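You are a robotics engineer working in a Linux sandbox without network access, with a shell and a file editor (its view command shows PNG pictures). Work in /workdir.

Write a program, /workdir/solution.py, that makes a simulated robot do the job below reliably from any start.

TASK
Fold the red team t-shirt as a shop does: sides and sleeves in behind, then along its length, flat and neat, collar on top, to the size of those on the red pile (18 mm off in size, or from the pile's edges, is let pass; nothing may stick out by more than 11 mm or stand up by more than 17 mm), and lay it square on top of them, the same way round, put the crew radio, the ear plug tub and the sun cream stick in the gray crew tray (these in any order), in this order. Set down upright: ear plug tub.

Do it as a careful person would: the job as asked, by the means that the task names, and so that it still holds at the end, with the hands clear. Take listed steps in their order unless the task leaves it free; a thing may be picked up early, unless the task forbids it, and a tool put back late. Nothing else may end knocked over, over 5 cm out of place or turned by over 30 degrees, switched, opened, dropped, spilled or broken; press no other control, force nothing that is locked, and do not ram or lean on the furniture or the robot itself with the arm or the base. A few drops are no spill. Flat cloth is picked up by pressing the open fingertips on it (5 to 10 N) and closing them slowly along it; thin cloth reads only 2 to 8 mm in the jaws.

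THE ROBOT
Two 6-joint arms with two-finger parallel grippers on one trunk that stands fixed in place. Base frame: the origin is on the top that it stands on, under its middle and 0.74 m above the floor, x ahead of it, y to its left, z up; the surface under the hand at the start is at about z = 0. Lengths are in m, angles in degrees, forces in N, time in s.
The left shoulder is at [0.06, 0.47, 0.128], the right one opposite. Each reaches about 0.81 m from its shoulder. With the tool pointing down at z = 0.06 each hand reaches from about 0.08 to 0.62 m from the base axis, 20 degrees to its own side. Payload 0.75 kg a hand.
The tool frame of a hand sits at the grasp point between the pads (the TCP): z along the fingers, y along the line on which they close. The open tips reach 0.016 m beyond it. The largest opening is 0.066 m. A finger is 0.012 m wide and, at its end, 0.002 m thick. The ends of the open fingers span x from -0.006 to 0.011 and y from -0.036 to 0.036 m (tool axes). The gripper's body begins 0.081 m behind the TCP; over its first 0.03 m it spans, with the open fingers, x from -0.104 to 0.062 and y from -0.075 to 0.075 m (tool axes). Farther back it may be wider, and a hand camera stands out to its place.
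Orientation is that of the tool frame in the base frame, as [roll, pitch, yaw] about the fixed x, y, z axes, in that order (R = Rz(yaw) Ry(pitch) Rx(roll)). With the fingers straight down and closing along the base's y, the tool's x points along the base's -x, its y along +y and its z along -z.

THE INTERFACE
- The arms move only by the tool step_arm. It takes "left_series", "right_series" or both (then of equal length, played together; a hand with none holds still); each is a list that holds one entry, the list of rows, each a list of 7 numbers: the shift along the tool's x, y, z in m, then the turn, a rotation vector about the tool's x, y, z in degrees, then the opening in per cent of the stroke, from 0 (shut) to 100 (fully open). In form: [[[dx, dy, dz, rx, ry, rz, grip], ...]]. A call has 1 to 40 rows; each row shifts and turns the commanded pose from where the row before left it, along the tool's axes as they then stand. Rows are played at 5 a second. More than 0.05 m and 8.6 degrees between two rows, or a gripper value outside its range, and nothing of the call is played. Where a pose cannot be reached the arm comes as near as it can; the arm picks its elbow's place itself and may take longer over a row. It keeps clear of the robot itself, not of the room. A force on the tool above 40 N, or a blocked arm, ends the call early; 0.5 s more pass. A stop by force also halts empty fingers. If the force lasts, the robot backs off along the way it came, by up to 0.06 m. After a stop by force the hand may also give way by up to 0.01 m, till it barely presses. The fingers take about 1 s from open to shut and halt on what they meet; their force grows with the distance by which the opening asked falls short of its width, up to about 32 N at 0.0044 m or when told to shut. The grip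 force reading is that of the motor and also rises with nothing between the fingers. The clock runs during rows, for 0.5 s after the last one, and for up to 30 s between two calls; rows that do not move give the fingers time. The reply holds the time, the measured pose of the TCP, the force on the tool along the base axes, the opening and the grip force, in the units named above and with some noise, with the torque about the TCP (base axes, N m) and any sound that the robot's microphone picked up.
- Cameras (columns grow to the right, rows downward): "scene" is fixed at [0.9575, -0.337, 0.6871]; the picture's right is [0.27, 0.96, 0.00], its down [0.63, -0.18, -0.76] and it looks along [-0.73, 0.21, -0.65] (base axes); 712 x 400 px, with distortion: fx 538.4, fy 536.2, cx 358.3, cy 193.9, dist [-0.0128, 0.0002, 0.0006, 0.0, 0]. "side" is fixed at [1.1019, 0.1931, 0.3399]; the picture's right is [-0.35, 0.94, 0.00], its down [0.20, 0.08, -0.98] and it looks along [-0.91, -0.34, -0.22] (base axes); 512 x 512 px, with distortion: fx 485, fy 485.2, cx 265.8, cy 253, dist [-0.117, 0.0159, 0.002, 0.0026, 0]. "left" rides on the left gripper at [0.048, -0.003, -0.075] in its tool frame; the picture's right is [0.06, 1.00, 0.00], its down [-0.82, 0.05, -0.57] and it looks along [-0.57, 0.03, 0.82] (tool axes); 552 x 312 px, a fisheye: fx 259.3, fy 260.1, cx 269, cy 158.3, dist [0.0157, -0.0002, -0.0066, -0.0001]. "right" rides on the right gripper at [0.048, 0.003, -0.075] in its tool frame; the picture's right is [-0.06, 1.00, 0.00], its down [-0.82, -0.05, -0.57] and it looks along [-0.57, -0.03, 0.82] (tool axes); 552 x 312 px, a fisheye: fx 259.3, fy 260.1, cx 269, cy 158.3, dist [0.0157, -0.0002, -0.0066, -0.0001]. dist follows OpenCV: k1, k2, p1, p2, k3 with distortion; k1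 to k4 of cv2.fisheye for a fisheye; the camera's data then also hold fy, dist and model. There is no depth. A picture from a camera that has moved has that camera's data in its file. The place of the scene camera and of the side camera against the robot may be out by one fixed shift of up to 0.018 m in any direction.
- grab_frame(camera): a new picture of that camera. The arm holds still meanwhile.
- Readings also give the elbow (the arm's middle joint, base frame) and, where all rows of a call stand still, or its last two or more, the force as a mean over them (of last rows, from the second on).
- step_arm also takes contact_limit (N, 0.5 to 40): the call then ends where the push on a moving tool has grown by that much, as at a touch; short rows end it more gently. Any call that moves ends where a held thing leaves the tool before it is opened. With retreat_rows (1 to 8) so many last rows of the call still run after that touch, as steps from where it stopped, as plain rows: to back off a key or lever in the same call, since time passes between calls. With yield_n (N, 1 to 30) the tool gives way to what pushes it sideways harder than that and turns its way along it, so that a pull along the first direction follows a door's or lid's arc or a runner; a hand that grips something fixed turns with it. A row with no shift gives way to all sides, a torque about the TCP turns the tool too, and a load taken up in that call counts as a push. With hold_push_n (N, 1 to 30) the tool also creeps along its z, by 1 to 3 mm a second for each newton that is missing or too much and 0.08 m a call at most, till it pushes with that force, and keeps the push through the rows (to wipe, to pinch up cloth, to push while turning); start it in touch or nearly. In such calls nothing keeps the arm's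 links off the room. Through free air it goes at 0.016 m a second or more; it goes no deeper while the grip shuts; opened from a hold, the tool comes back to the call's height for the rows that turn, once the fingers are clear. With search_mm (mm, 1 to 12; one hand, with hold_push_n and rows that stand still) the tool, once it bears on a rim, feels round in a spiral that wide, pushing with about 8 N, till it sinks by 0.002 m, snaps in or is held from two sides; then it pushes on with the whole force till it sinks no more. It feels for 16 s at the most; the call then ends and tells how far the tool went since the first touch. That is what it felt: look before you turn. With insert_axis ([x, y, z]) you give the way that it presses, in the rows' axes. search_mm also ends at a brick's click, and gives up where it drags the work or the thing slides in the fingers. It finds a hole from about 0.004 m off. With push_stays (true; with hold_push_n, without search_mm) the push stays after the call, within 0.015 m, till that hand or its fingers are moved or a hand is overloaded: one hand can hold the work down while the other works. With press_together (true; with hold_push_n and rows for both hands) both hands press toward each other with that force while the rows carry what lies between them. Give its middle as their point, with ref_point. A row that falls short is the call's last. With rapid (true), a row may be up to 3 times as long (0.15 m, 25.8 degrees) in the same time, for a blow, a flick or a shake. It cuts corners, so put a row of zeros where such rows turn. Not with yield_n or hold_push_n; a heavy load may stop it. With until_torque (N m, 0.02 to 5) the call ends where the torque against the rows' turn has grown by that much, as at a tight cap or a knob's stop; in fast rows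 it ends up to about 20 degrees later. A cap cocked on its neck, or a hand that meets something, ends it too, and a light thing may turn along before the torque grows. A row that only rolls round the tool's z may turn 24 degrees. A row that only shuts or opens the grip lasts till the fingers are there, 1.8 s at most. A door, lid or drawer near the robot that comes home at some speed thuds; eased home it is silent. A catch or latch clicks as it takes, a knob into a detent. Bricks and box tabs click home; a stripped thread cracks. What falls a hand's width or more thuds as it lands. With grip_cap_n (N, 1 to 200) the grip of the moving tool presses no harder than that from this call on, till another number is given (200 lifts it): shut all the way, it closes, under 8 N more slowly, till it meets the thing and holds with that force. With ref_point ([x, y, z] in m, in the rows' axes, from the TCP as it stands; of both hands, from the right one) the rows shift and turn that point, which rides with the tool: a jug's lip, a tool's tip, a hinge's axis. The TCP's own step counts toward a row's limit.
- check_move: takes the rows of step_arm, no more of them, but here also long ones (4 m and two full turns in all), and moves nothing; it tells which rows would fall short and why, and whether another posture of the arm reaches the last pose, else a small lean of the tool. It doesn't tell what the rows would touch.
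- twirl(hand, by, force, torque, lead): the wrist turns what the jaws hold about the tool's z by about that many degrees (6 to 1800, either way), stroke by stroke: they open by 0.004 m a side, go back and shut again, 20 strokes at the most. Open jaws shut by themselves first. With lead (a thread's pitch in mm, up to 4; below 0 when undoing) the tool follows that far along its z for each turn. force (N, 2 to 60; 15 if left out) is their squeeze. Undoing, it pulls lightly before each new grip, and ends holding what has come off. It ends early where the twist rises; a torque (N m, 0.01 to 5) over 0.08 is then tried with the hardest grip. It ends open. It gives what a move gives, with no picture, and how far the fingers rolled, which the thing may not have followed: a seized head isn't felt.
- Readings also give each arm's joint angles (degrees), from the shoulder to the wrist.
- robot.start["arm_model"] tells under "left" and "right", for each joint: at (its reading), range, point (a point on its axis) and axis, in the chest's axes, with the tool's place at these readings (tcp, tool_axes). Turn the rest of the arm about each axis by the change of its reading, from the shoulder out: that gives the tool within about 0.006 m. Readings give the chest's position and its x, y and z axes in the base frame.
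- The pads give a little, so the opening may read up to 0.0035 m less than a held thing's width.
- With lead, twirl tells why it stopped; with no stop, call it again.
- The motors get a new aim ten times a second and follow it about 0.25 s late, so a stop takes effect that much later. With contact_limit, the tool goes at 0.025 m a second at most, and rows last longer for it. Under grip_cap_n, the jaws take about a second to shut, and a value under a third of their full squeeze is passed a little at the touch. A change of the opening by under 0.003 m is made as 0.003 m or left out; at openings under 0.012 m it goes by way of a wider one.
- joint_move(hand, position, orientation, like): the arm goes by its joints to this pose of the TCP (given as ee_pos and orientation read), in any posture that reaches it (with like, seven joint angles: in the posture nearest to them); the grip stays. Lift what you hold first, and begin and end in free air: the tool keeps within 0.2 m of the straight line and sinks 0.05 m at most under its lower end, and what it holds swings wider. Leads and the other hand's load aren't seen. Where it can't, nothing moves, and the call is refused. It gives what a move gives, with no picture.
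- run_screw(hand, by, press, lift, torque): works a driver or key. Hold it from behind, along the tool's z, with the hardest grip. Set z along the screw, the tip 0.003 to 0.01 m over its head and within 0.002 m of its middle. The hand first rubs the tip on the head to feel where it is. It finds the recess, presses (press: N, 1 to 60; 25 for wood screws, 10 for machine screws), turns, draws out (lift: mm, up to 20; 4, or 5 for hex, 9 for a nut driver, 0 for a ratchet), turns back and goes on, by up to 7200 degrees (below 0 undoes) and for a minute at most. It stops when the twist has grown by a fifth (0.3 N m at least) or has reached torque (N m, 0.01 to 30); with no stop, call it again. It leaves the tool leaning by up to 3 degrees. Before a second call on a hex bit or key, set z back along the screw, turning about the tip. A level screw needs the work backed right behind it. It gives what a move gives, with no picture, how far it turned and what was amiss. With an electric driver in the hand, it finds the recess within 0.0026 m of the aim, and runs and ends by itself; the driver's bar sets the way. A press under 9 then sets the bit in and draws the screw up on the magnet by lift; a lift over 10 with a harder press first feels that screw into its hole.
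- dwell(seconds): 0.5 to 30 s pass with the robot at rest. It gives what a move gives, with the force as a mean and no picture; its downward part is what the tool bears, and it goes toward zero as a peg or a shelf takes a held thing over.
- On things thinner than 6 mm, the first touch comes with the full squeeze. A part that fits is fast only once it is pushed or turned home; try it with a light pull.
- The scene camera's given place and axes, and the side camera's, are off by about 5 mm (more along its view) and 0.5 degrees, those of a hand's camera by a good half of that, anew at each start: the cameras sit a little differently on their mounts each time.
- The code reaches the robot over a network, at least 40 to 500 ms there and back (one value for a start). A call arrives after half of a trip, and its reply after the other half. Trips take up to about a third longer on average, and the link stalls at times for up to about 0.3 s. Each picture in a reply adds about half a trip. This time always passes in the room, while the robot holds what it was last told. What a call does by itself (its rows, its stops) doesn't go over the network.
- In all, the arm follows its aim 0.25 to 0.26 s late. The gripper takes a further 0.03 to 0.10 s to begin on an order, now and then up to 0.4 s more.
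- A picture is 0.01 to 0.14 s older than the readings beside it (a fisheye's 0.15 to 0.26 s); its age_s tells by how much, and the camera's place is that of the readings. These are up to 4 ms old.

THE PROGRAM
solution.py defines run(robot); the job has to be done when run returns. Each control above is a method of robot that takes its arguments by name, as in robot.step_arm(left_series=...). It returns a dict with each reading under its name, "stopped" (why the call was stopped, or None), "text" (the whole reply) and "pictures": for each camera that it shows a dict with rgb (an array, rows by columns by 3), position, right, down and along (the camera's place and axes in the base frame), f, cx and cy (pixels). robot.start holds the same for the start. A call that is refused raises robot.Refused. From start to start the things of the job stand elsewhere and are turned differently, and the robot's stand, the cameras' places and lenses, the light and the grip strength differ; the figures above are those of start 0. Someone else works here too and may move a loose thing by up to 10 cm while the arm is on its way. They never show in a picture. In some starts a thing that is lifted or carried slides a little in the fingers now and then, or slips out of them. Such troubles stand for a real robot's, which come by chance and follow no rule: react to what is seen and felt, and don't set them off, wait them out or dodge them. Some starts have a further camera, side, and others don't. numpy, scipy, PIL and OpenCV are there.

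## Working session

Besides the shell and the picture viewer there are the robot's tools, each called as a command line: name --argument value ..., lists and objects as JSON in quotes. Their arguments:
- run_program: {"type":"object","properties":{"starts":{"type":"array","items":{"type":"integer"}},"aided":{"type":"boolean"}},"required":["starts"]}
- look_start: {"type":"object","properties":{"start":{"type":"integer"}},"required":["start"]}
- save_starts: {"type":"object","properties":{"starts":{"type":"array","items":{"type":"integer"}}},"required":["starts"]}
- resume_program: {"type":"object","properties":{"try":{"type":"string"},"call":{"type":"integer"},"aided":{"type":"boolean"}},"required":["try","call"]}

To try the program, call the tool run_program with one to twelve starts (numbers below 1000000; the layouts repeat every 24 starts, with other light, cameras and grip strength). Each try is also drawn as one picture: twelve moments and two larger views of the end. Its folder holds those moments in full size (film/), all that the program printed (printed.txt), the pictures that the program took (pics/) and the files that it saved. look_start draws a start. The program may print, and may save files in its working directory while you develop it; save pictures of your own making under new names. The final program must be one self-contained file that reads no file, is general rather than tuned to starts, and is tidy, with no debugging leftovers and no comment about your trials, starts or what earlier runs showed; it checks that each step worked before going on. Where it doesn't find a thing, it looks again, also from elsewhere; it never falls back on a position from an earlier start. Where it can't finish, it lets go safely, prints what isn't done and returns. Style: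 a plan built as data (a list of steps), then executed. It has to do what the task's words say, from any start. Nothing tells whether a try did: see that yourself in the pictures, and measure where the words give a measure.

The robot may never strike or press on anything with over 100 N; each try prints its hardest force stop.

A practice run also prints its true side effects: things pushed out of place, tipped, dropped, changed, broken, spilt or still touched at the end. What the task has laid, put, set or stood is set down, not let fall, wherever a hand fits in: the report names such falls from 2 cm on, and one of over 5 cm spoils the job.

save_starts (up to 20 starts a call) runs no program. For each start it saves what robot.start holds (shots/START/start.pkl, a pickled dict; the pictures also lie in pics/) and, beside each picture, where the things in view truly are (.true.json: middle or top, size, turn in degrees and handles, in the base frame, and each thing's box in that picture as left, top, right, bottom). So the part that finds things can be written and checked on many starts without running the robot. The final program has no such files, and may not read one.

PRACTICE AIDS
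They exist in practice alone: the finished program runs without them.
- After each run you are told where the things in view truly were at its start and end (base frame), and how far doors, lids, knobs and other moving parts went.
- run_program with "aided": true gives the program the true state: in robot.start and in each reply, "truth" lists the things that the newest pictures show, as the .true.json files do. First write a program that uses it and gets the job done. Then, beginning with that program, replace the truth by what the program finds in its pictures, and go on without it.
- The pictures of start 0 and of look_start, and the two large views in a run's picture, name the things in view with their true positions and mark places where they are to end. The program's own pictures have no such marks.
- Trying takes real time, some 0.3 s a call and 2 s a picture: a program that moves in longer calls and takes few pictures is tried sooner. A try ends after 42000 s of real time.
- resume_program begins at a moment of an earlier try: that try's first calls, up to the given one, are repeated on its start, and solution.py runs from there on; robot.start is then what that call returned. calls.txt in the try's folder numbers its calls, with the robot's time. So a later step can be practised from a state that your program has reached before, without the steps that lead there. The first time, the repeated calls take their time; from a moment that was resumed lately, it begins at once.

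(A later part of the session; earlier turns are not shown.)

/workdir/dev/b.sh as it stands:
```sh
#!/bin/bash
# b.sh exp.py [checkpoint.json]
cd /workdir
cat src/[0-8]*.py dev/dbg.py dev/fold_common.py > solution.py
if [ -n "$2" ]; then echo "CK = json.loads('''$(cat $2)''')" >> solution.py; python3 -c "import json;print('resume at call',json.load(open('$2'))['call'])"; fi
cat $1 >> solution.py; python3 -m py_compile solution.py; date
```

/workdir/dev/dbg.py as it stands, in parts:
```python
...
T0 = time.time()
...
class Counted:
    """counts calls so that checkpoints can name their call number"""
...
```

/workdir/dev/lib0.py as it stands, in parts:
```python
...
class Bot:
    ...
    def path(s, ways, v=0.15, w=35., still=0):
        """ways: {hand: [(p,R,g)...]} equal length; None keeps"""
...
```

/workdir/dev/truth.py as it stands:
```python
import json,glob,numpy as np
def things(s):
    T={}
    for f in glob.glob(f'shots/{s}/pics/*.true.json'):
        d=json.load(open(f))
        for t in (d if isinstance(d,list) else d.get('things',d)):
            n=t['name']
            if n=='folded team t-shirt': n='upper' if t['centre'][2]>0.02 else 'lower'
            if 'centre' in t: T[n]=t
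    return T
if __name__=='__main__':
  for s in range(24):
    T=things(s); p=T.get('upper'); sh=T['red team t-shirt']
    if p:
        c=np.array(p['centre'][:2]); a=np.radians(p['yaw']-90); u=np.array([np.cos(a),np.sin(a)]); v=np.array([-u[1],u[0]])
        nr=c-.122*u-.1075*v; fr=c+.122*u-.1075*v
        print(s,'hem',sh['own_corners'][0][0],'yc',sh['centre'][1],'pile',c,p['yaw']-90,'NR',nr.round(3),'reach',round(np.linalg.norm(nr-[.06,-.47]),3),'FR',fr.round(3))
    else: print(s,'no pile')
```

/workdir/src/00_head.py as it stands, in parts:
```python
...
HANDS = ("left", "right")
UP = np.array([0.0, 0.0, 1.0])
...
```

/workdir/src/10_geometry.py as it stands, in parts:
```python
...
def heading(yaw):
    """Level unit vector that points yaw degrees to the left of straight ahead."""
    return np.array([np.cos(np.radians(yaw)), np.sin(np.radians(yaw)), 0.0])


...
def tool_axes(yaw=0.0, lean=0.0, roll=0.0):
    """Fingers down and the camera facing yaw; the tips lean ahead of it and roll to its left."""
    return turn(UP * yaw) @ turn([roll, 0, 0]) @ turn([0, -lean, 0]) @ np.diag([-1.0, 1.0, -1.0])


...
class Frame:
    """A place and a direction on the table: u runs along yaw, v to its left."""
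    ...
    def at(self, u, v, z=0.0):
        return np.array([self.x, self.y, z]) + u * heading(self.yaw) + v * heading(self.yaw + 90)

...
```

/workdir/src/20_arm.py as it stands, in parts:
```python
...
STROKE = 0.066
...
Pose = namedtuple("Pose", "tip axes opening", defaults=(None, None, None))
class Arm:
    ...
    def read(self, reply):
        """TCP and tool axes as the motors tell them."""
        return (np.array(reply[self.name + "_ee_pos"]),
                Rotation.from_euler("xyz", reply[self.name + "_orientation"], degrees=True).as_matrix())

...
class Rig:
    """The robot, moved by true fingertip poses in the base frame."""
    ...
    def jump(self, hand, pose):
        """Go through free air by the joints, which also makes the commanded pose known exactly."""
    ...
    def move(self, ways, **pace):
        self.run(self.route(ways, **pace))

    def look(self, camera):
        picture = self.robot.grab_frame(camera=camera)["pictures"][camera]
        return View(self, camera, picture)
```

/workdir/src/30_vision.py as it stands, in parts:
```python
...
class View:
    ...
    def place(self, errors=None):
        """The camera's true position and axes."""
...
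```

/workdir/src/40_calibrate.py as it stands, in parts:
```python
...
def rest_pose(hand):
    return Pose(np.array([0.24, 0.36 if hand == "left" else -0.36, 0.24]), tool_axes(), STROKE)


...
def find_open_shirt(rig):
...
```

```bash
cd /workdir; for f in dev/e8.py dev/e9.py dev/e10.py dev/e11.py; do echo "=== $f"; cat $f; done; ls runs/031_start15 runs/036_start15; cat runs/036_start15/printed.txt; python3 -c "
import json,glob
for f in sorted(glob.glob('shots/15/pics/*.true.json')):
    print(f); print(open(f).read()[:3000])
"; nproc; free -g
```

```text
=== dev/e8.py
def run(robot):
    rig = Rig(Counted(robot, CK['call'])); restore(rig, CK)
    shirt = Frame(0.133, -0.007, 0.5)
    side_fold(rig, shirt, 1, 0.1045, 0.005, 'l')
    looks(rig, 'l_looks', [('left', (0.38, 0.20, 0.14), -80, 0)])
    checkpoint(rig, 'l', shirt=[shirt.x, shirt.y + 0.02, shirt.yaw])
=== dev/e9.py
def run(robot):
    rig = Rig(Counted(robot, CK['call'])); restore(rig, CK)
    shirt = Frame(0.136, 0.012, -0.4)
    length_fold(rig, shirt, 'f')
    looks(rig, 'f_looks', [('left', (0.35, 0.22, 0.12), -90, 0), ('right', (0.16, 0.0, 0.12), 0, 0)])
    checkpoint(rig, 'f')
=== dev/e10.py
def run(robot):
    rig = Rig(Counted(robot, CK['call'])); restore(rig, CK)
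    shirt = Frame(0.136, 0.012, -0.4)
    quick_fold(rig, shirt, 'f', [(0, .012, 0), (-.012, .05, 0), (-.06, .12, 0), (-.13, .19, 0), (-.19, .245, 0), (-.16, .235, 0), (-.09, .17, 4), (-.02, .105, 8), (.03, .055, 12), (.06, .03, 16), (.075, .02, 20)])
    checkpoint(rig, 'f')
=== dev/e11.py
def run(robot):
    rig = Rig(Counted(robot, CK['call'])); restore(rig, CK)
    shirt = Frame(0.136, 0.012, -0.4)
    stroke(rig, shirt, 'f', [[(0, .012, 0), (-.015, .05, 0), (-.07, .11, 0), (-.14, .15, 0), (-.21, .16, 0)], [(-.04, .15, 0)], [(.08, .12, 0)], [(.17, .055, 0), (.21, .02, 0)]])
    checkpoint(rig, 'f')
runs/031_start15:
calls.txt
ck_p.json
film
film.png
p1.pkl
p2.pkl
pics
printed.txt
solution.py
t0.pkl
t1.pkl

runs/036_start15:
calls.txt
ck_t.json
film
film.png
p1.pkl
pics
printed.txt
solution.py
t1.pkl
t2.pkl
t3.pkl
t4.pkl
feel left 1.2 [0.3, 0.1, 2.1]
feel right 1.6 [0.3, -0.4, 4.4]
feel left 1.7 [-0.1, 1.4, 5.2]
feel right 0.1 [-1.5, -7.5, 12.9]
feel left 0.2 [-1.2, 2.6, 8.8]
sunk {'left': np.float64(0.004152653651836782), 'right': np.float64(0.0020834467590803967)}
slid left low [181.   83.1   3.4] table 0.4 [-1.2, 6.2, 1.5]
slid right low [ 180.9 -105.2    5.1] table 1.8 [-2.3, -4.9, 1.4]
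closed    t=217.1 rt=122 l tip=[178.9  65.1  13.8] err=[-1.1  1.4 -0.1] rerr=[ 0.1 -0.   0.1] F=[-0.1, -0.6, 3.3] w=0.0063 g=14.6
closed    t=217.1 rt=122 r tip=[178.7 -86.   17.2] err=[-1.3  1.7  1.2] rerr=[0.3 0.  0.1] F=[-1.1, -0.6, 3.1] w=0.0099 g=21.4
{'left': array([-0.0011,  0.0771]), 'right': array([-0.0013, -0.074 ])}
up        t=221.9 rt=223 l tip=[487.  320.6 245.6] err=[-0.7 -1.  -0.4] rerr=[0.3 0.4 0.2] F=[-8.9, -1.7, -2.8] w=0.0061 g=15.2
up        t=221.9 rt=223 r tip=[425.8 179.1 250. ] err=[-0.5  2.1  4. ] rerr=[0.4 0.1 0.1] F=[1.9, 2.6, 2.7] w=0.0093 g=19.5
up [array([  0.,  28.,   0.,  58.,  47., 113., -11.]), array([58., 45.,  0., 36., 12., 36., 81.])]
down      t=228.1 rt=365 l tip=[347.7 380.9  57.5] err=[-0.1 -0.1  1.5] rerr=[ 0.2  0.3 -0. ] F=[-0.3, -0.1, 2.4] w=0.0061 g=14.2
down      t=228.1 rt=365 r tip=[287.  238.2  60.9] err=[0.6 1.8 4.9] rerr=[ 0.3 -0.2 -0.1] F=[0.8, 1.5, 3.5] w=0.0093 g=20.4
down [array([-10.,  16.,   0., 117.,  38.,  85., -50.]), array([ 73.,  56.,   0.,  43.,  -8.,  32., 105.])]
p1 [([0.367, 0.284, 0.031], -21.0), ([0.373, 0.287, 0.01], -24.0)]
[{'name': 'red team t-shirt', 'centre': [0.362, 0.284, 0.057], 'corners': [[0.307, 0.418, 0.041], [0.222, 0.233, 0.044], [0.41, 0.142, 0.056], [0.503, 0.343, 0.057]], 'top_z': 0.093, 'own_corners': [[0.268, 0.241, 0.043], [0.341, 0.38, 0.043], [0.32, 0.297, 0.055], [0.333, 0.308, 0.055]], 'lies_open': 0.3, 'neck': [0.253, 0.332, 0.041]}]
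checkpoint t call 138
shots/15/pics/000_left.true.json
{"time_s": 0.0, "things": [{"name": "red team t-shirt", "centre": [0.371, 0.05, 0.002], "corners": [[0.631, 0.232, 0.003], [0.244, 0.324, 0.003], [0.244, -0.224, 0.003], [0.631, -0.132, 0.002]], "top_z": 0.007, "own_corners": [[0.631, -0.132, 0.002], [0.631, 0.232, 0.003], [0.244, 0.324, 0.003], [0.244, -0.224, 0.003]], "lies_open": 1.0, "neck": [0.147, 0.05, 0.002], "box": [-26, -130, 184, 187]}, {"name": "crew radio", "centre": [0.566, -0.198, 0.015], "size": [0.052, 0.12, 0.03], "yaw": 71.0, "tilt": 0, "foot_top_z": [0.0, 0.03], "box": [-27, 130, -8, 171]}, {"name": "gray crew tray", "top": [0.385, -0.35, 0.004], "size": [0.174, 0.174], "yaw": 90.0}, {"name": "ear plug tub", "centre": [0.586, -0.372, 0.023], "size": [0.042, 0.042, 0.045], "yaw": 115.0, "tilt": 0, "foot_top_z": [0.0, 0.045]}, {"name": "sun cream stick", "centre": [0.516, -0.395, 0.035], "size": [0.036, 0.036, 0.07], "yaw": 90.0, "tilt": 0, "foot_top_z": [0.0, 0.07]}, {"name": "folded team t-shirt", "centre": [0.414, 0.472, 0.031], "size": [0.215, 0.244, 0.021], "yaw": 95.0, "tilt": 0, "foot_top_z": [0.021, 0.041], "box": [146, -52, 405, 161]}, {"name": "folded team t-shirt", "centre": [0.414, 0.466, 0.01], "size": [0.215, 0.244, 0.021], "yaw": 92.0, "tilt": 0, "foot_top_z": [-0.002, 0.022]}, {"name": "gray crew tray", "centre": [0.385, -0.35, 0.015], "size": [0.18, 0.18, 0.03], "yaw": 90.0, "tilt": 0, "foot_top_z": [0.0, 0.03]}]}
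shots/15/pics/000_right.true.json
{"time_s": 0.0, "things": [{"name": "red team t-shirt", "centre": [0.371, 0.05, 0.002], "corners": [[0.631, 0.232, 0.003], [0.244, 0.324, 0.003], [0.244, -0.224, 0.003], [0.631, -0.132, 0.002]], "top_z": 0.007, "own_corners": [[0.631, -0.132, 0.002], [0.631, 0.232, 0.003], [0.244, 0.324, 0.003], [0.244, -0.224, 0.003]], "lies_open": 1.0, "neck": [0.147, 0.05, 0.002], "box": [346, -69, 564, 206]}, {"name": "crew radio", "centre": [0.566, -0.198, 0.015], "size": [0.052, 0.12, 0.03], "yaw": 71.0, "tilt": 0, "foot_top_z": [0.0, 0.03], "box": [333, 162, 374, 212]}, {"name": "gray crew tray", "top": [0.385, -0.35, 0.004], "size": [0.174, 0.174], "yaw": 90.0}, {"name": "ear plug tub", "centre": [0.586, -0.372, 0.023], "size": [0.042, 0.042, 0.045], "yaw": 115.0, "tilt": 0, "foot_top_z": [0.0, 0.045], "box": [259, 183, 281, 212]}, {"name": "sun cream stick", "centre": [0.516, -0.395, 0.035], "size": [0.036, 0.036, 0.07], "yaw": 90.0, "tilt": 0, "foot_top_z": [0.0, 0.07], "box": [245, 154, 268, 194]}, {"name": "folded team t-shirt", "centre": [0.414, 0.472, 0.031], "size": [0.215, 0.244, 0.021], "yaw": 95.0, "tilt": 0, "foot_top_z": [0.021, 0.041], "box": [551, 110, 565, 156]}, {"name": "folded team t-shirt", "centre": [0.414, 0.466, 0.01], "size": [0.215, 0.244, 0.021], "yaw": 92.0, "tilt": 0, "foot_top_z": [-0.002, 0.022], "box": [543, 96, 565, 145]}, {"name": "gray crew tray", "centre": [0.385, -0.35, 0.015], "size": [0.18, 0.18, 0.03], "yaw": 90.0, "tilt": 0, "foot_top_z": [0.0, 0.03], "box": [217, 45, 350, 155]}]}
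shots/15/pics/000_scene.true.json
{"time_s": 0.0, "things": [{"name": "red team t-shirt", "centre": [0.371, 0.05, 0.002], "corners": [[0.631, 0.232, 0.003], [0.244, 0.324, 0.003], [0.244, -0.224, 0.003], [0.631, -0.132, 0.002]], "top_z": 0.007, "own_corners": [[0.631, -0.132, 0.002], [0.631, 0.232, 0.003], [0.244, 0.324, 0.003], [0.244, -0.224, 0.003]], "lies_open": 1.0, "neck": [0.147, 0.05, 0.002], "box": [255, 155, 518, 353]}, {"name": "crew radio", "centre": [0.566, -0.198, 0.015], "size": [0.052, 0.12, 0.03], "yaw": 71.0, "tilt": 0, "foot_top_z": [0.0, 0.03], "box": [212, 279, 264, 345]}, {"name": "gray crew tray", "top": [0.385, -0.35, 0.004], "size": [0.174, 0.174], "yaw": 90.0}, {"name": "ear plug tub", "centre": [0.586, -0.372, 0.023], "size": [0.042, 0.042, 0.045], "yaw": 115.0, "tilt": 0, "foot_top_z": [0.0, 0.045], "box": [120, 297, 154, 333]}, {"name": "sun cream stick", "centre": [0.516, -0.395, 0.035], "size": [0.036, 0.036, 0.07], "yaw": 90.0, "tilt": 0, "foot_top_z": [0.0, 0.07], "box": [118, 257, 151, 297]}, {"name": "folded team t-shirt", "centre": [0.414, 0.472, 0.031], "size": [0.215, 0.244, 0.021], "yaw": 95.0, "tilt": 0, "foot_top_z": [0.021, 0.041], "box": [545, 198, 692, 295]}, {"name": "folded team t-shirt", "centre": [0.414, 0.466, 0.01], "size": [0.215, 0.244, 0.021], "yaw": 92.0, "tilt": 0, "foot_top_z": [-0.002, 0.022], "box": [541, 212, 684, 306]}, {"name": "gray crew tray", "centre": [0.385, -0.35, 0.015], "size": [0.18, 0.18, 0.03], "yaw": 90.0, "tilt": 0, "foot_top_z": [0.0, 0.03], "box": [121, 193, 236, 271]}]}
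shots/15/pics/000_side.true.json
{"time_s": 0.0, "things": [{"name": "red team t-shirt", "centre": [0.371, 0.05, 0.002], "corners": [[0.631, 0.232, 0.003], [0.244, 0.324, 0.003], [0.244, -0.224, 0.003], [0.631, -0.132, 0.002]], "top_z": 0.007, "own_corners": [[0.631, -0.132, 0.002], [0.631, 0.232, 0.003], [0.244, 0.324, 0.003], [0.244, -0.224, 0.003]], "lies_open": 1.0, "neck": [0.147, 0.05, 0.002], "box": [103, 291, 422, 437]}, {"name": "crew radio", "centre": [0.566, -0.198, 0.015], "size": [0.052, 0.12, 0.03], "yaw": 71.0, "tilt": 0, "foot_top_z": [0.0, 0.03], "box": [94, 308, 151, 333]}, {"name": "gray crew tray", "top": [0.385, -0.35, 0.004], "size": [0.174, 0.174], "yaw": 90.0}, {"name": "ear plug tub", "centre": [0.586, -0.372, 0.023], "size": [0.042, 0.042, 0.045], "yaw": 115.0, "tilt": 0, "foot_top_z": [0.0, 0.045], "box": [81, 283, 100, 306]}, {"name": "sun cream stick", "centre": [0.516, -0.395, 0.035], "size": [0.036, 0.036, 0.07], "yaw": 90.0, "tilt": 0, "foot_top_z": [0.0, 0.07], "box": [107, 266, 123, 298]}, {"name": "folded team t-shirt", "centre": [0.414, 0.472, 0.031], "size": [0.215, 0.244, 0.021], "yaw": 95.0, "tilt": 0, "foot_top_z": [0.021, 0.041], "box": [318, 393, 543, 532]}, {"name": "folded team t-shirt", "centre": [0.414, 0.466, 0.01], "size": [0.215, 0.244, 0.021], "yaw": 92.0, "tilt": 0, "foot_top_z": [-0.002, 0.022], "box": [310, 451, 536, 532]}, {"name": "gray crew tray", "centre": [0.385, -0.35, 0.015], "size": [0.18, 0.18, 0.03], "yaw": 90.0, "tilt": 0, "foot_top_z": [0.0, 0.03], "box": [127, 266, 217, 306]}]}
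2
               total        used        free      shared  buff/cache   available
Mem:               3           0           3           0           0           3
Swap:              0           0           0
```

View /workdir/runs/036_start15/film.png

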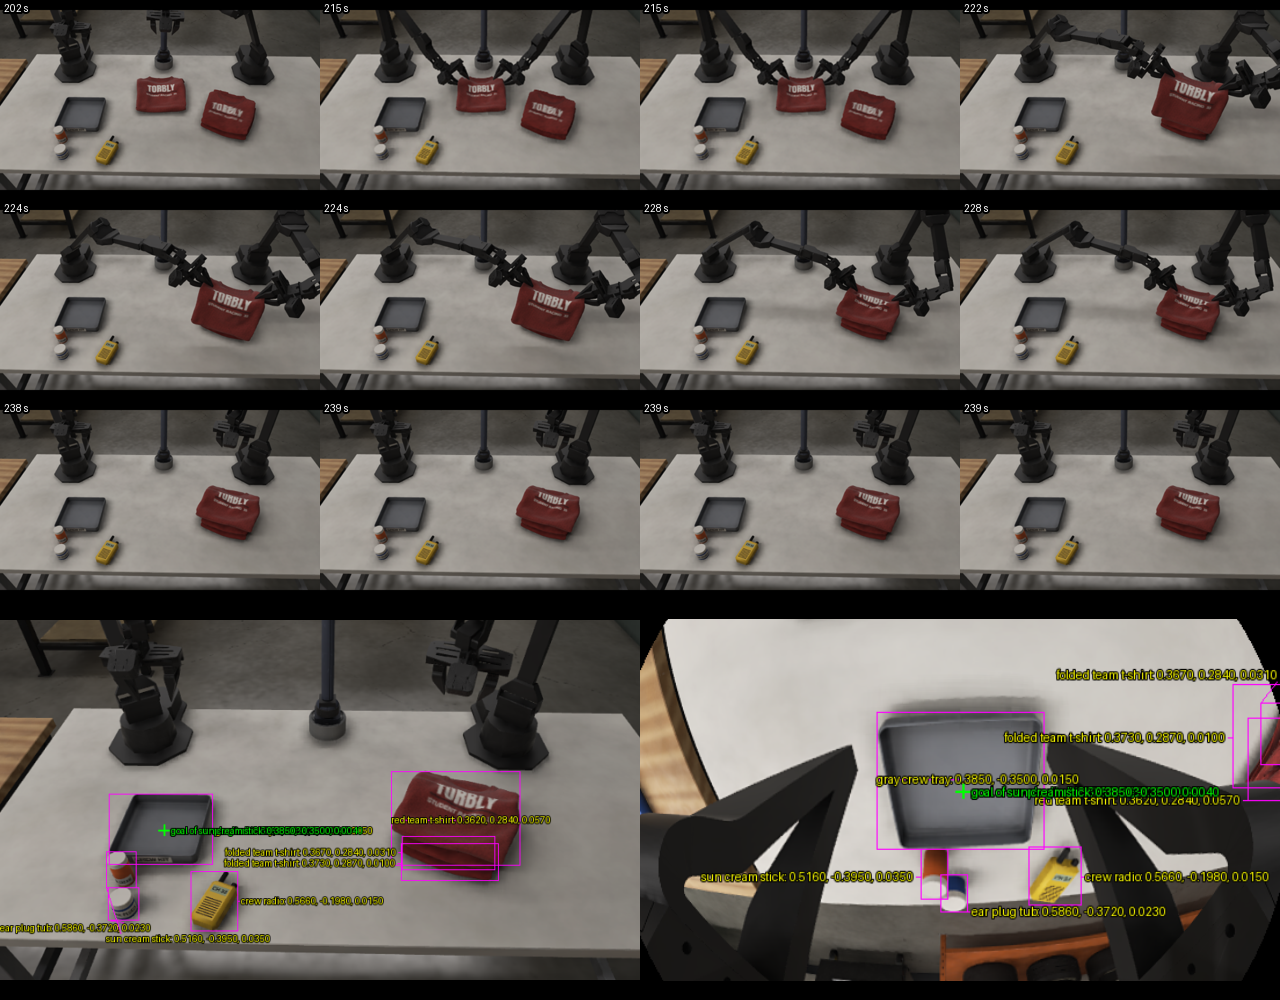

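```bash
cd /workdir; cat runs/010_start15/solution.py | tail -22; cat runs/010_start15/printed.txt; cat runs/011_start15/printed.txt; cat runs/014_start15/printed.txt; cat runs/015_start15/solution.py | tail -8; cat runs/015_start15/printed.txt; cat runs/031_start15/printed.txt; cat runs/036_start15/calls.txt | cut -c1-100 | head -150
```

```text
    say(rig, 'up')
    if film: snap(rig, tag + '_up', 'scene', 'side')
    pts = [both(i_s - t_s * a, h_s + (0.013 - h_s) * b, i_h - t_h * a, h_h + (0.013 - h_h) * b, 1 - a, roll * min(1, 2.4 - 2 * a)) for a, b in path]
    if film:
        rig.move(ways(pts[:2]), speed=0.15); snap(rig, tag + '_m1', 'scene')
        rig.move(ways(pts[2:3]), speed=0.15); snap(rig, tag + '_m2', 'scene')
        rig.move(ways(pts[3:]), speed=0.15)
        snap(rig, tag + '_down', 'scene', 'side')
    else:
        rig.move(ways(pts), speed=0.15)
    say(rig, 'down')
    out = s * heading(shirt.yaw + 90)
    rig.move({h: [Pose(p.tip + 0.004 * out, None, 0.018), Pose(p.tip + 0.012 * out, None, 0.024), Pose(p.tip + 0.022 * out + 0.006 * UP), Pose(p.tip + 0.03 * out + 0.03 * UP), Pose(p.tip + 0.03 * out + 0.12 * UP)] for h, p in pts[-1].items()}, speed=0.12)
    rig.move({h: [rest_pose(h)] for h in HANDS}, speed=0.22)
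    snap(rig, tag + '_end', 'scene', 'side'); print(true_shirt(rig))
CK = json.loads('''{"scene": [0.01624864674056148, 0.0013213955055179614, -0.00692543781240037, 0.3133188956554471, 0.20949098101199798, 0.47363891602715885], "call": 43, "shirt": [0.13481963430691418, 0.04938171806422597, -0.3339443991842031], "left": {"errors": [0.3081403121586385, -0.20191800886219116, -0.24868340008211276, -1.5940295271093694, -2.1918610134515943, 0.5594223933103933, -0.001505171599072039, -0.0006760194125983489, -0.003205112176322978, 0.0025479639509103646, 0.0007031432664729572, -0.003857540702905399, -0.09777385620966254, -0.20676013963803488, -0.027653493869576336], "aim": [[0.23730772213942541, 0.36141491514487817, 0.25905101442794576], [[-0.999957034054492, 0.001541864346442036, 0.009140716562773986], [0.0014668376807651215, 0.9999652298056019, -0.008208993059480701], [-0.00915305589200076, -0.00819523240484861, -0.9999245270187482]]], "pose": [[0.24337814669293792, 0.35070321333905113, 0.23914116099375582], [[-0.999654905292627, 0.007773467909233327, 0.025092698560594585], [0.0065737076776288365, 0.9988473958853467, -0.04754646254381603], [-0.025433377513767817, -0.04736510244605765, -0.9985537994412302]], 0.066], "trend": [1.0, -1.0, 1.0, -1.0, 1.0, 1.0]}, "right": {"errors": [0.5458833652372709, 0.23936766977072424, -0.0036170230228824833, -2.4609033261235305, -0.9087359923796255, -2.0886954509223177, -0.0013939736212706005, 0.0006323805222825838, 0.0008538700414821881, -0.0027334928294801587, 0.0009201611520905062, -0.0002805520829071277, 0.04539592898976067, 0.2208933304812238, -0.029043870293445503], "aim": [[0.23730772213942541, -0.3614149151448781, 0.25905101442794576], [[-0.9999570340544921, -0.0015418643464425112, 0.009140716562774093], [-0.0014668376807646384, 0.999965229805601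, 0.008208993059480498], [-0.009153055892000639, 0.00819523240484881, -0.9999245270187485]]], "pose": [[0.2457291819099103, -0.363430481578072, 0.24020041227229363], [[-0.9986334378058078, -0.040925783105094746, 0.032501341101384425], [-0.041906068887633194, 0.998668781587338, -0.03007567244878408], [-0.031227204270295232, -0.031396575610985765, -0.9990190772719832]], 0.066], "trend": [-1.0, -1.0, 1.0, 1.0, 1.0, -1.0]}}''')
def run(robot):
    rig = Rig(Counted(robot, CK['call'])); restore(rig, CK)
    shirt = Frame(*CK['shirt'])
    side_fold(rig, shirt, -1, -0.1075, 0.04, 'r')
    looks(rig, 'r_looks', [('right', (0.38, -0.25, 0.08), 80, 15)])
    checkpoint(rig, 'r', shirt=[shirt.x, shirt.y - 0.06, shirt.yaw])
lean {'right': 36, 'left': 0}
above     t=73.7 rt=4 r tip=[598.2 -59.8  27.2] err=[-1.   1.1 -0.8] rerr=[-0.   0.  -0.2] F=[-6.2, -6.0, 0.0] w=0.0359 g=0.1
above     t=73.7 rt=4 l tip=[188.9 -59.6  30.2] err=[-0.2 -1.1  2.2] rerr=[-0.  -0.2  0.1] F=[0.6, -1.3, 3.6] w=0.0359 g=0.0
closed    t=77.1 rt=31 r tip=[601.4 -56.8   7.3] err=[ 2.2  4.  12.5] rerr=[ 0.3 -1.7  0.5] F=[6.1, 6.8, 10.8] w=0.0034 g=17.8
closed    t=77.1 rt=31 l tip=[189.9 -60.3   1. ] err=[ 0.7 -1.8  6.2] rerr=[-0.5 -0.2  0.2] F=[1.1, -2.5, 7.9] w=0.0034 g=22.3
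up        t=80.2 rt=66 l tip=[208.3 101.9 190.7] err=[2.  0.4 0.7] rerr=[ 0.1 -0.3  0.4] F=[4.3, -7.2, 0.8] w=0.0034 g=22.0
up        t=80.2 rt=66 r tip=[602.7  34.4 108.8] err=[-2.   0.2  3.8] rerr=[-0.1  0.   0.1] F=[-7.6, -7.2, -1.6] w=0.0032 g=18.2
down      t=87.0 rt=141 l tip=[187.6 -96.6  13.6] err=[1.6 1.8 0.6] rerr=[ 0.3  0.1 -0. ] F=[0.5, 4.0, -0.2] w=0.0034 g=22.1
down      t=87.0 rt=141 r tip=[597.1 -99.4  13.9] err=[-1.9  1.4  0.9] rerr=[ 0.3  0.2 -0.1] F=[-6.2, -4.7, 1.4] w=0.0032 g=17.7
[{'name': 'red team t-shirt', 'centre': [0.368, 0.026, 0.004], 'corners': [[0.626, 0.18, 0.003], [0.238, 0.269, 0.002], [0.161, -0.107, 0.015], [0.623, -0.113, 0.013]], 'top_z': 0.022, 'own_corners': [[0.626, -0.058, 0.002], [0.626, 0.18, 0.003], [0.238, 0.269, 0.002], [0.236, 0.037, 0.001]], 'lies_open': 0.8, 'neck': [0.147, -0.007, 0.002]}]
checkpoint r call 62
lean {'left': 25, 'right': 4}
above     t=106.0 rt=152 l tip=[596.5  99.4  31.3] err=[-0.6 -2.1  3.3] rerr=[-0.1  0.1 -0. ] F=[1.7, -1.2, 3.7] w=0.0359 g=0.0
above     t=106.0 rt=152 r tip=[184.4  99.8  32.2] err=[-2.7  1.9  4.2] rerr=[ 0.7 -0.2  0.1] F=[0.3, 2.6, 2.0] w=0.0359 g=0.1
closed    t=109.5 rt=178 l tip=[599.3  98.6   5.9] err=[ 2.2 -2.9 11.1] rerr=[-0.2 -1.2 -0.4] F=[-1.3, 0.9, 7.6] w=0.0065 g=3.2
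closed    t=109.5 rt=178 r tip=[186.8 101.2   3.6] err=[-0.3  3.2  8.8] rerr=[ 0.8 -0.1  0.2] F=[1.1, 7.5, 13.5] w=0.0072 g=2.5
up        t=112.5 rt=209 l tip=[600.6 -30.2 106.5] err=[-2.6 -1.8  1.5] rerr=[ 0.2  0.2 -0.2] F=[-0.8, -0.9, 2.4] w=0.0032 g=22.0
up        t=112.5 rt=209 r tip=[204.2 -95.8 188.4] err=[-0.7  1.1 -1.6] rerr=[-0.1 -0.1 -0.5] F=[4.6, 8.9, 1.2] w=0.003 g=20.4
down      t=118.9 rt=280 l tip=[595.1 104.7  15.9] err=[-2.  -1.8  2.9] rerr=[-0.4 -0.1  0.1] F=[-9.3, 7.2, 0.0] w=0.0032 g=22.0
down      t=118.9 rt=280 r tip=[185.4 102.6  14.4] err=[ 1.4 -0.3  1.4] rerr=[-0.4  0.1  0.1] F=[-1.7, -15.7, -1.0] w=0.003 g=20.3
[{'name': 'red team t-shirt', 'centre': [0.368, 0.011, 0.006], 'corners': [[0.621, 0.119, 0.016], [0.162, 0.121, 0.013], [0.164, -0.095, 0.008], [0.623, -0.104, 0.007]], 'top_z': 0.022, 'own_corners': [[0.626, -0.052, 0.002], [0.608, 0.064, 0.001], [0.231, -0.031, 0.009], [0.242, 0.048, 0.001]], 'lies_open': 0.57, 'neck': [0.15, 0.009, 0.002]}]
checkpoint l call 81
above     t=138.0 rt=5 l tip=[395.2  94.3  30.2] err=[-1.3  2.1  0.2] rerr=[ 0.1 -0.1  0.1] F=[1.3, -0.6, 3.8] w=0.0397 g=0.0
above     t=138.0 rt=5 r tip=[394.8 -70.7  33.3] err=[-0.6  1.1  3.3] rerr=[-0.1 -0.1  0. ] F=[1.0, 1.2, 2.1] w=0.0401 g=0.1
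closed    t=141.6 rt=42 l tip=[397.6  89.3   6.5] err=[ 1.  -2.8  9.3] rerr=[-0.8 -0.7  0.5] F=[-1.5, 0.9, 7.8] w=0.0072 g=4.9
closed    t=141.6 rt=42 r tip=[397.1 -65.6   7.8] err=[ 1.7  6.2 10.6] rerr=[ 1.2 -0.8 -0.3] F=[1.0, 0.7, 8.9] w=0.0072 g=6.5
closed2   t=142.8 rt=59 l tip=[395.7  91.7  10.4] err=[-0.9 -0.5  2.4] rerr=[ 0.  -0.   0.1] F=[0.5, 0.1, -4.3] w=0.0063 g=2.4
closed2   t=142.8 rt=59 r tip=[394.1 -69.9   9.5] err=[-1.4  1.9  1.5] rerr=[ 0.1 -0.1  0.4] F=[0.3, 0.8, -4.1] w=0.0059 g=4.2
down      t=154.2 rt=176 l tip=[604.3  91.4  19.3] err=[-2.3 -1.3 -0.7] rerr=[ 0.3  0.5 -0.3] F=[-0.2, 0.3, 3.5] w=0.0042 g=22.3
down      t=154.2 rt=176 r tip=[606.5 -73.4  23.9] err=[1.1 1.9 3.9] rerr=[ 0.2 -0.4 -0.2] F=[3.6, 1.6, 2.5] w=0.0053 g=2.6
[{'name': 'red team t-shirt', 'centre': [0.506, 0.009, 0.013], 'corners': [[0.392, 0.126, 0.011], [0.387, -0.101, 0.005], [0.605, -0.098, 0.012], [0.613, 0.115, 0.016]], 'top_z': 0.036, 'own_corners': [[0.49, -0.053, 0.001], [0.486, 0.048, 0.001], [0.449, -0.022, 0.016], [0.466, 0.038, 0.017]], 'lies_open': 0.31, 'neck': [0.377, 0.014, 0.002]}]
checkpoint f call 100
    rig.move({h: [rest_pose(h)] for h in HANDS}, speed=0.22)
    snap(rig, tag + '_end', 'scene', 'side'); print(true_shirt(rig))
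CK = json.loads('''{"scene": [0.01624864674056148, 0.0013213955055179614, -0.00692543781240037, 0.3133188956554471, 0.20949098101199798, 0.47363891602715885], "call": 81, "shirt": [0.133, 0.013000000000000001, 0.5], "left": {"errors": [0.3081403121586385, -0.20191800886219116, -0.24868340008211276, -1.5940295271093694, -2.1918610134515943, 0.5594223933103933, -0.001505171599072039, -0.0006760194125983489, -0.003205112176322978, 0.0025479639509103646, 0.0007031432664729572, -0.003857540702905399, -0.09777385620966254, -0.20676013963803488, -0.027653493869576336], "aim": [[0.23431177550379606, 0.3699657026482826, 0.2603724169040533], [[-0.9998039281030184, -0.011570397139209336, -0.01606957559541103], [-0.012197711041956215, 0.999144951973058, 0.039504187019788375], [0.015598756204024343, 0.03969245339858, -0.999090180087909]]], "pose": [[0.24, 0.36, 0.24], [[-0.9999999999999982, 2.192991716082755e-15, 4.979954001332434e-16], [3.4152159956315914e-16, 0.9999999999999981, 1.362610734341664e-16], [2.2066695527138528e-16, 4.667682439268507e-16, -0.9999999999999992]], 0.066], "trend": [1.0, -1.0, 1.0, -0.999999999999658, 1.0, -1.0]}, "right": {"errors": [0.5458833652372709, 0.23936766977072424, -0.0036170230228824833, -2.4609033261235305, -0.9087359923796255, -2.0886954509223177, -0.0013939736212706005, 0.0006323805222825838, 0.0008538700414821881, -0.0027334928294801587, 0.0009201611520905062, -0.0002805520829071277, 0.04539592898976067, 0.2208933304812238, -0.029043870293445503], "aim": [[0.23260520104820973, -0.359012065458861, 0.2591750999415101], [[-0.998999479171236, 0.039733906660180604, -0.020524553030891828], [0.038998029063874666, 0.9986230151469712, 0.03508884933857573], [0.021890508096684667, 0.03425332509833362, -0.9991734160669891]]], "pose": [[0.24, -0.36, 0.24],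 [[-0.9999999999999977, -7.339599903495652e-16, 3.7530955566055446e-16], [8.272367745706239e-16, 1.000000000000003, -6.43355121348394e-16], [-2.1301385048582409e-16, 1.394817891991334e-16, -0.9999999999999991]], 0.066], "trend": [-1.0, -1.0, 1.0, -1.0, 1.0, -1.0]}}''')
def run(robot):
    rig = Rig(Counted(robot, CK['call'])); restore(rig, CK)
    shirt = Frame(0.136, 0.012, -0.4)
    stroke(rig, shirt, 'f', [[(0, .012, 0), (-.015, .05, 0), (-.07, .11, 0), (-.14, .15, 0), (-.21, .16, 0), (-.10, .175, 0), (0.0, .19, 0)], [(.08, .14, 0)], [(.15, .06, 0), (.19, .02, 0)]])
    checkpoint(rig, 'f')
above     t=138.0 rt=5 l tip=[395.2  94.3  30.2] err=[-1.3  2.1  0.2] rerr=[ 0.1 -0.1  0.1] F=[1.3, -0.6, 3.8] w=0.0397 g=0.0
above     t=138.0 rt=5 r tip=[394.8 -70.7  33.3] err=[-0.6  1.1  3.3] rerr=[-0.1 -0.1  0. ] F=[1.0, 1.2, 2.1] w=0.0401 g=0.1
closed    t=141.6 rt=42 l tip=[397.6  89.3   6.5] err=[ 1.  -2.8  9.3] rerr=[-0.8 -0.7  0.5] F=[-1.5, 0.9, 7.8] w=0.0072 g=4.9
closed    t=141.6 rt=42 r tip=[397.1 -65.6   7.8] err=[ 1.7  6.2 10.6] rerr=[ 1.2 -0.8 -0.3] F=[1.0, 0.7, 8.9] w=0.0072 g=6.5
closed2   t=142.8 rt=58 l tip=[395.7  92.   10.3] err=[-0.9 -0.2  2.3] rerr=[ 0. -0. -0.] F=[0.6, -0.1, -4.3] w=0.0063 g=2.4
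closed2   t=142.8 rt=58 r tip=[394.3 -69.9   9.7] err=[-1.2  1.9  1.7] rerr=[ 0.1 -0.1  0.4] F=[-0.1, 0.4, -4.2] w=0.0059 g=4.1
down      t=152.5 rt=164 l tip=[583.1  91.9  22.3] err=[-3.5 -1.   2.3] rerr=[ 0.2  0.4 -0.3] F=[-10.9, 5.4, 0.2] w=0.0042 g=22.1
down      t=152.5 rt=164 r tip=[582.6 -74.5  20.9] err=[-2.8  0.6  0.9] rerr=[-0.3  0.4  0.1] F=[-9.0, -4.5, 1.3] w=0.0055 g=3.2
[{'name': 'red team t-shirt', 'centre': [0.479, 0.012, 0.012], 'corners': [[0.371, 0.137, 0.008], [0.361, -0.1, 0.011], [0.582, -0.099, 0.012], [0.591, 0.116, 0.016]], 'top_z': 0.036, 'own_corners': [[0.419, -0.053, 0.001], [0.412, 0.067, 0.001], [0.415, -0.002, 0.015], [0.434, 0.036, 0.012]], 'lies_open': 0.32, 'neck': [0.352, 0.016, 0.002]}]
checkpoint f call 97
closed    t=173.6 rt=176 l tip=[421.8  81.9  12.5] err=[-0.7 -3.6  1.3] rerr=[-0.3 -0.2 -0. ] F=[-1.2, -0.6, 0.7] w=0.0076 g=6.2
closed    t=173.6 rt=176 r tip=[417.3 -57.6  13.4] err=[-0.1  3.9  2.3] rerr=[ 0.1 -0.3  0.1] F=[-0.6, -0.5, 1.8] w=0.0122 g=21.2
{'left': array([-0.0006,  0.0699]), 'right': array([-0.0002, -0.0696])}
down      t=176.8 rt=244 l tip=[188.5  63.3  14.9] err=[-1.5  0.4 -0.1] rerr=[ 0.3 -0.1 -0.1] F=[2.3, -3.7, 0.0] w=0.0072 g=5.2
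down      t=176.8 rt=244 r tip=[189.9 -80.4  14.8] err=[-0.1  2.2 -0.2] rerr=[ 0.  -0.1 -0.2] F=[1.5, 3.1, 1.1] w=0.012 g=21.6
down [array([ 64.,   9.,   0., 133.,  89.,  19., -21.]), array([ 61.,   8.,   0., 136., 100.,  19., -27.])]
[{'name': 'red team t-shirt', 'centre': [0.246, -0.01, 0.013], 'corners': [[0.352, 0.103, 0.022], [0.135, 0.098, 0.005], [0.139, -0.134, 0.006], [0.356, -0.115, 0.014]], 'top_z': 0.038, 'own_corners': [[0.177, -0.075, 0.001], [0.181, 0.045, 0.002], [0.182, -0.022, 0.013], [0.202, 0.013, 0.014]], 'lies_open': 0.31, 'neck': [0.119, -0.014, 0.002]}]
q [array([ 32.,  28.,  75., -27., 100., 125.]), array([ -2.,  31.,  93., -30.,  79., 130.])]
pushed    t=192.5 rt=301 l tip=[458.8 358.3  16.8] err=[ 6.7 13.6 11.8] rerr=[ 0.2 -1.7  1.9] F=[3.6, 6.3, 10.6] w=0.0659 g=0.0
p1 [([0.367, 0.284, 0.031], -22.0), ([0.373, 0.287, 0.01], -24.0)]
checkpoint p call 116
1 1.5 s joint_move
2 2.8 s joint_move
3 3.1 s grab_frame
4 5.8 s step_arm
5 6.1 s grab_frame
6 8.4 s step_arm
7 11.1 s step_arm
8 11.3 s grab_frame
9 13.7 s step_arm
10 16.2 s step_arm
11 16.5 s grab_frame
12 19.0 s step_arm
13 19.4 s grab_frame
14 22.1 s step_arm
15 22.4 s grab_frame
16 25.2 s step_arm
17 25.4 s grab_frame
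18 28.4 s step_arm
19 28.7 s grab_frame
20 31.0 s step_arm
21 31.3 s grab_frame
22 35.4 s step_arm
23 35.7 s grab_frame
24 38.2 s step_arm
25 38.5 s grab_frame
26 41.3 s step_arm
27 44.3 s step_arm
28 44.6 s grab_frame
29 47.1 s step_arm
30 47.4 s grab_frame
31 50.1 s step_arm
32 50.4 s grab_frame
33 53.1 s step_arm
34 53.4 s grab_frame
35 56.3 s step_arm
36 56.6 s grab_frame
37 58.9 s step_arm
38 59.2 s grab_frame
39 63.4 s step_arm
40 63.7 s grab_frame
41 66.2 s step_arm
42 66.5 s grab_frame
43 69.6 s step_arm
44 73.7 s step_arm
45 77.1 s step_arm
46 80.2 s step_arm
47 80.4 s grab_frame
48 80.9 s grab_frame
49 83.3 s step_arm
50 83.6 s grab_frame
51 84.9 s step_arm
52 85.2 s grab_frame
53 87.0 s step_arm
54 87.3 s grab_frame
55 87.8 s grab_frame
56 90.5 s step_arm
57 93.9 s step_arm
58 94.2 s grab_frame
59 94.6 s grab_frame
60 98.4 s step_arm
61 98.7 s grab_frame
62 102.0 s step_arm
63 106.0 s step_arm
64 109.5 s step_arm
65 112.5 s step_arm
66 112.8 s grab_frame
67 113.2 s grab_frame
68 115.3 s step_arm
69 115.6 s grab_frame
70 116.9 s step_arm
71 117.2 s grab_frame
72 118.9 s step_arm
73 119.2 s grab_frame
74 119.7 s grab_frame
75 122.4 s step_arm
76 125.6 s step_arm
77 125.9 s grab_frame
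78 126.4 s grab_frame
79 130.1 s step_arm
80 130.4 s grab_frame
81 133.8 s step_arm
82 138.0 s step_arm
83 141.6 s step_arm
84 142.8 s step_arm
85 147.4 s step_arm
86 147.7 s grab_frame
87 148.1 s grab_frame
88 149.7 s step_arm
89 149.9 s grab_frame
90 150.3 s grab_frame
91 152.5 s step_arm
92 152.8 s grab_frame
93 153.2 s grab_frame
94 156.0 s step_arm
95 159.6 s step_arm
96 159.9 s grab_frame
97 160.5 s grab_frame
98 164.0 s step_arm
99 173.6 s step_arm
100 176.8 s step_arm
101 177.1 s grab_frame
102 177.5 s grab_frame
103 180.3 s step_arm
104 182.5 s step_arm
105 182.8 s grab_frame
106 183.2 s grab_frame
107 186.3 s joint_move
108 187.7 s step_arm
109 192.5 s step_arm
110 194.3 s step_arm
111 198.7 s step_arm
112 199.0 s grab_frame
113 199.4 s grab_frame
114 202.1 s step_arm
115 202.4 s grab_frame
116 205.2 s step_arm
117 208.8 s step_arm
118 209.9 s step_arm
119 211.1 s step_arm
120 212.4 s step_arm
121 214.7 s step_arm
122 217.1 s step_arm
123 221.9 s step_arm
124 222.2 s grab_frame
125 222.7 s grab_frame
126 224.2 s step_arm
127 224.5 s grab_frame
128 224.9 s grab_frame
129 228.1 s step_arm
130 228.4 s grab_frame
131 228.8 s grab_frame
132 231.4 s step_arm
133 234.8 s step_arm
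134 237.7 s step_arm
135 237.9 s grab_frame
136 238.4 s grab_frame
137 238.8 s grab_frame
138 239.2 s grab_frame
```

```bash
cd /workdir; python3 - <<'E'
import sys; sys.path.insert(0,'dev')
from truth import *
for s in range(24):
    T=things(s); p=T.get('upper'); sh=T['red team t-shirt']
    g=lambda n:(T[n]['centre'][:2],T[n]['yaw']) if n in T else None
    print(s,sh['own_corners'][0][0],sh['centre'][1],'pile',p and (p['centre'][:2],p['yaw']-90),'radio',g('crew radio'),'tub',g('ear plug tub'),'stick',g('sun cream stick'),'tray',g('gray crew tray'))
E
cat > dev/e31.py <<'E'
def run(robot):
    rig = Rig(Counted(robot))
    for h in HANDS: rig.jump(h, rest_pose(h))
    shirt, misfit, views, rough, score = find_open_shirt(rig)
    print('shirt', shirt, 'score', round(score, 2), 'misfit', len(misfit), np.median(np.abs(misfit)))
    T = {}
    def note():
        for t in rig.robot.truth or []:
            n = t['name']
            if n == 'folded team t-shirt': n = 'upper' if t['centre'][2] > 0.02 else 'lower'
            if 'centre' in t: T[n] = t
    out = {}
    def see(tag, hand, tip, yaw, lean):
        try:
            rig.move({hand: [Pose(np.array(tip, float), tool_axes(yaw, lean), STROKE)]}, speed=0.24, rest=2)
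        except Failed as e:
            print(tag, e); return
        v = rig.look(hand); note(); p, A = v.place(); c = dict(v.picture); c['position'] = p; c['right'], c['down'], c['along'] = A.T; c['name'] = hand
        c.pop('truth', None); out[tag] = (c, dict(T))
    see('pile0', 'left', (0.26, 0.45, 0.28), 0, -10)
    P = Frame(*T['upper']['centre'][:2], T['upper']['yaw'] - 90)
    see('pile1', 'left', P.at(-0.08, 0, 0.28), P.yaw, -15)
    see('pile2', 'left', P.at(0.05, 0, 0.24), P.yaw, -15)
    see('pile3', 'left', P.at(0.0, 0.05, 0.24), P.yaw - 90, -15)
    rig.move({'left': [rest_pose('left')]}, speed=0.24)
    see('s0', 'right', (0.26, -0.35, 0.28), 0, -10)
    see('s1', 'right', (0.40, -0.33, 0.26), 0, 0)
    see('s2', 'right', (0.46, -0.48, 0.24), 80, 0)
    for n, tag in (('crew radio', 'radio'), ('ear plug tub', 'tub'), ('sun cream stick', 'stick')):
        if n not in T: continue
        c = np.array([*T[n]['centre'][:2], 0]); yaw = T[n]['yaw'] - 90 if tag == 'radio' else 0
        see(tag + '1', 'right', c - 0.05 * heading(yaw) + 0.13 * UP, yaw, 0)
        see(tag + '2', 'right', c + (T[n]['size'][2] + 0.035) * UP, yaw, 0)
        rig.move({'right': [Pose(c + 0.13 * UP)]}, speed=0.24)
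    v = rig.look('scene'); note(); p, A = v.place(); c = dict(v.picture); c['position'] = p; c['right'], c['down'], c['along'] = A.T; c['name'] = 'scene'; out['scene'] = (c, dict(T))
    pickle.dump(out, open('data.pkl', 'wb'))
    print('rt', time.time() - T0)
E
dev/b.sh dev/e31.py
```

```text
0 0.581 0.1 pile None radio ([0.506, -0.208], 96.0) tub ([0.49, -0.286], 103.0) stick ([0.475, -0.392], 111.0) tray ([0.335, -0.3], 90.0)
1 0.581 0.05 pile ([0.359, 0.49], 1.0) radio ([0.417, -0.208], 77.0) tub ([0.501, -0.335], 73.0) stick ([0.539, -0.415], 76.0) tray ([0.335, -0.35], 90.0)
2 0.581 0.0 pile ([0.406, 0.4], -1.0) radio ([0.384, -0.236], 80.0) tub ([0.477, -0.397], 66.0) stick ([0.53, -0.316], 85.0) tray ([0.335, -0.4], 90.0)
3 0.581 0.1 pile None radio ([0.499, -0.222], 85.0) tub ([0.527, -0.3], 117.0) stick ([0.49, -0.369], 118.0) tray ([0.335, -0.3], 90.0)
4 0.581 0.05 pile ([0.397, 0.485], -12.0) radio ([0.504, -0.226], 84.0) tub ([0.504, -0.359], 110.0) stick ([0.48, -0.448], 98.0) tray ([0.335, -0.35], 90.0)
5 0.581 0.05 pile ([0.386, 0.475], 4.0) radio ([0.503, -0.244], 109.0) tub ([0.556, -0.337], 82.0) stick ([0.512, -0.41], 86.0) tray ([0.335, -0.35], 90.0)
6 0.581 0.05 pile ([0.322, 0.493], 27.0) radio ([0.505, -0.224], 74.0) tub ([0.508, -0.324], 78.0) stick ([0.516, -0.421], 109.0) tray ([0.335, -0.35], 90.0)
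7 0.631 0.05 pile None radio ([0.572, -0.248], 88.0) tub ([0.521, -0.332], 91.0) stick ([0.578, -0.406], 102.0) tray ([0.385, -0.35], 90.0)
8 0.581 0.05 pile ([0.359, 0.476], -20.0) radio ([0.502, -0.259], 82.0) tub ([0.541, -0.353], 69.0) stick ([0.482, -0.428], 88.0) tray ([0.335, -0.35], 90.0)
9 0.631 0.1 pile None radio ([0.572, -0.193], 92.0) tub ([0.528, -0.337], 80.0) stick ([0.548, -0.406], 70.0) tray ([0.385, -0.3], 90.0)
10 0.581 0.05 pile ([0.397, 0.475], 18.0) radio ([0.517, -0.218], 97.0) tub ([0.475, -0.324], 108.0) stick ([0.548, -0.419], 105.0) tray ([0.335, -0.35], 90.0)
11 0.581 0.1 pile None radio ([0.523, -0.219], 91.0) tub ([0.53, -0.288], 92.0) stick ([0.504, -0.351], 94.0) tray ([0.335, -0.3], 90.0)
12 0.581 0.05 pile ([0.402, 0.454], -2.0) radio ([0.506, -0.24], 97.0) tub ([0.471, -0.339], 81.0) stick ([0.522, -0.433], 108.0) tray ([0.335, -0.35], 90.0)
13 0.631 0.05 pile ([0.477, 0.426], -3.0) radio ([0.547, -0.202], 97.0) tub ([0.565, -0.281], 67.0) stick ([0.557, -0.417], 105.0) tray ([0.385, -0.35], 90.0)
14 0.581 0.0 pile None radio ([0.389, -0.239], 91.0) tub ([0.55, -0.398], 118.0) stick ([0.525, -0.329], 122.0) tray ([0.335, -0.4], 90.0)
15 0.631 0.05 pile ([0.414, 0.472], 5.0) radio ([0.566, -0.198], 71.0) tub ([0.586, -0.372], 115.0) stick ([0.516, -0.395], 90.0) tray ([0.385, -0.35], 90.0)
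16 0.581 0.05 pile ([0.38, 0.485], -17.0) radio ([0.372, -0.196], 69.0) tub ([0.492, -0.316], 80.0) stick ([0.476, -0.453], 111.0) tray ([0.335, -0.35], 90.0)
17 0.581 0.05 pile ([0.35, 0.502], 19.0) radio ([0.422, -0.208], 80.0) tub ([0.53, -0.242], 66.0) stick ([0.476, -0.404], 100.0) tray ([0.335, -0.35], 90.0)
18 0.581 0.0 pile ([0.405, 0.422], -13.0) radio ([0.463, -0.238], 105.0) tub ([0.528, -0.411], 65.0) stick ([0.464, -0.324], 81.0) tray ([0.335, -0.4], 90.0)
19 0.631 0.05 pile ([0.381, 0.474], 7.0) radio ([0.562, -0.198], 100.0) tub ([0.589, -0.319], 123.0) stick ([0.559, -0.413], 108.0) tray ([0.385, -0.35], 90.0)
20 0.581 0.1 pile ([0.329, 0.533], 24.0) radio ([0.508, -0.21], 91.0) tub ([0.491, -0.293], 87.0) stick ([0.391, -0.425], 86.0) tray ([0.335, -0.3], 90.0)
21 0.581 0.05 pile None radio ([0.514, -0.242], 125.0) tub ([0.507, -0.368], 59.0) stick ([0.541, -0.437], 115.0) tray ([0.335, -0.35], 90.0)
22 0.631 0.05 pile ([0.382, 0.471], 13.0) radio ([0.521, -0.218], 91.0) tub ([0.531, -0.315], 84.0) stick ([0.542, -0.429], 81.0) tray None
23 0.631 0.1 pile ([0.429, 0.519], 15.0) radio ([0.563, -0.211], 76.0) tub ([0.532, -0.333], 113.0) stick ([0.547, -0.407], 64.0) tray ([0.385, -0.3], 90.0)
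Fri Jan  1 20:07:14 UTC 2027
```

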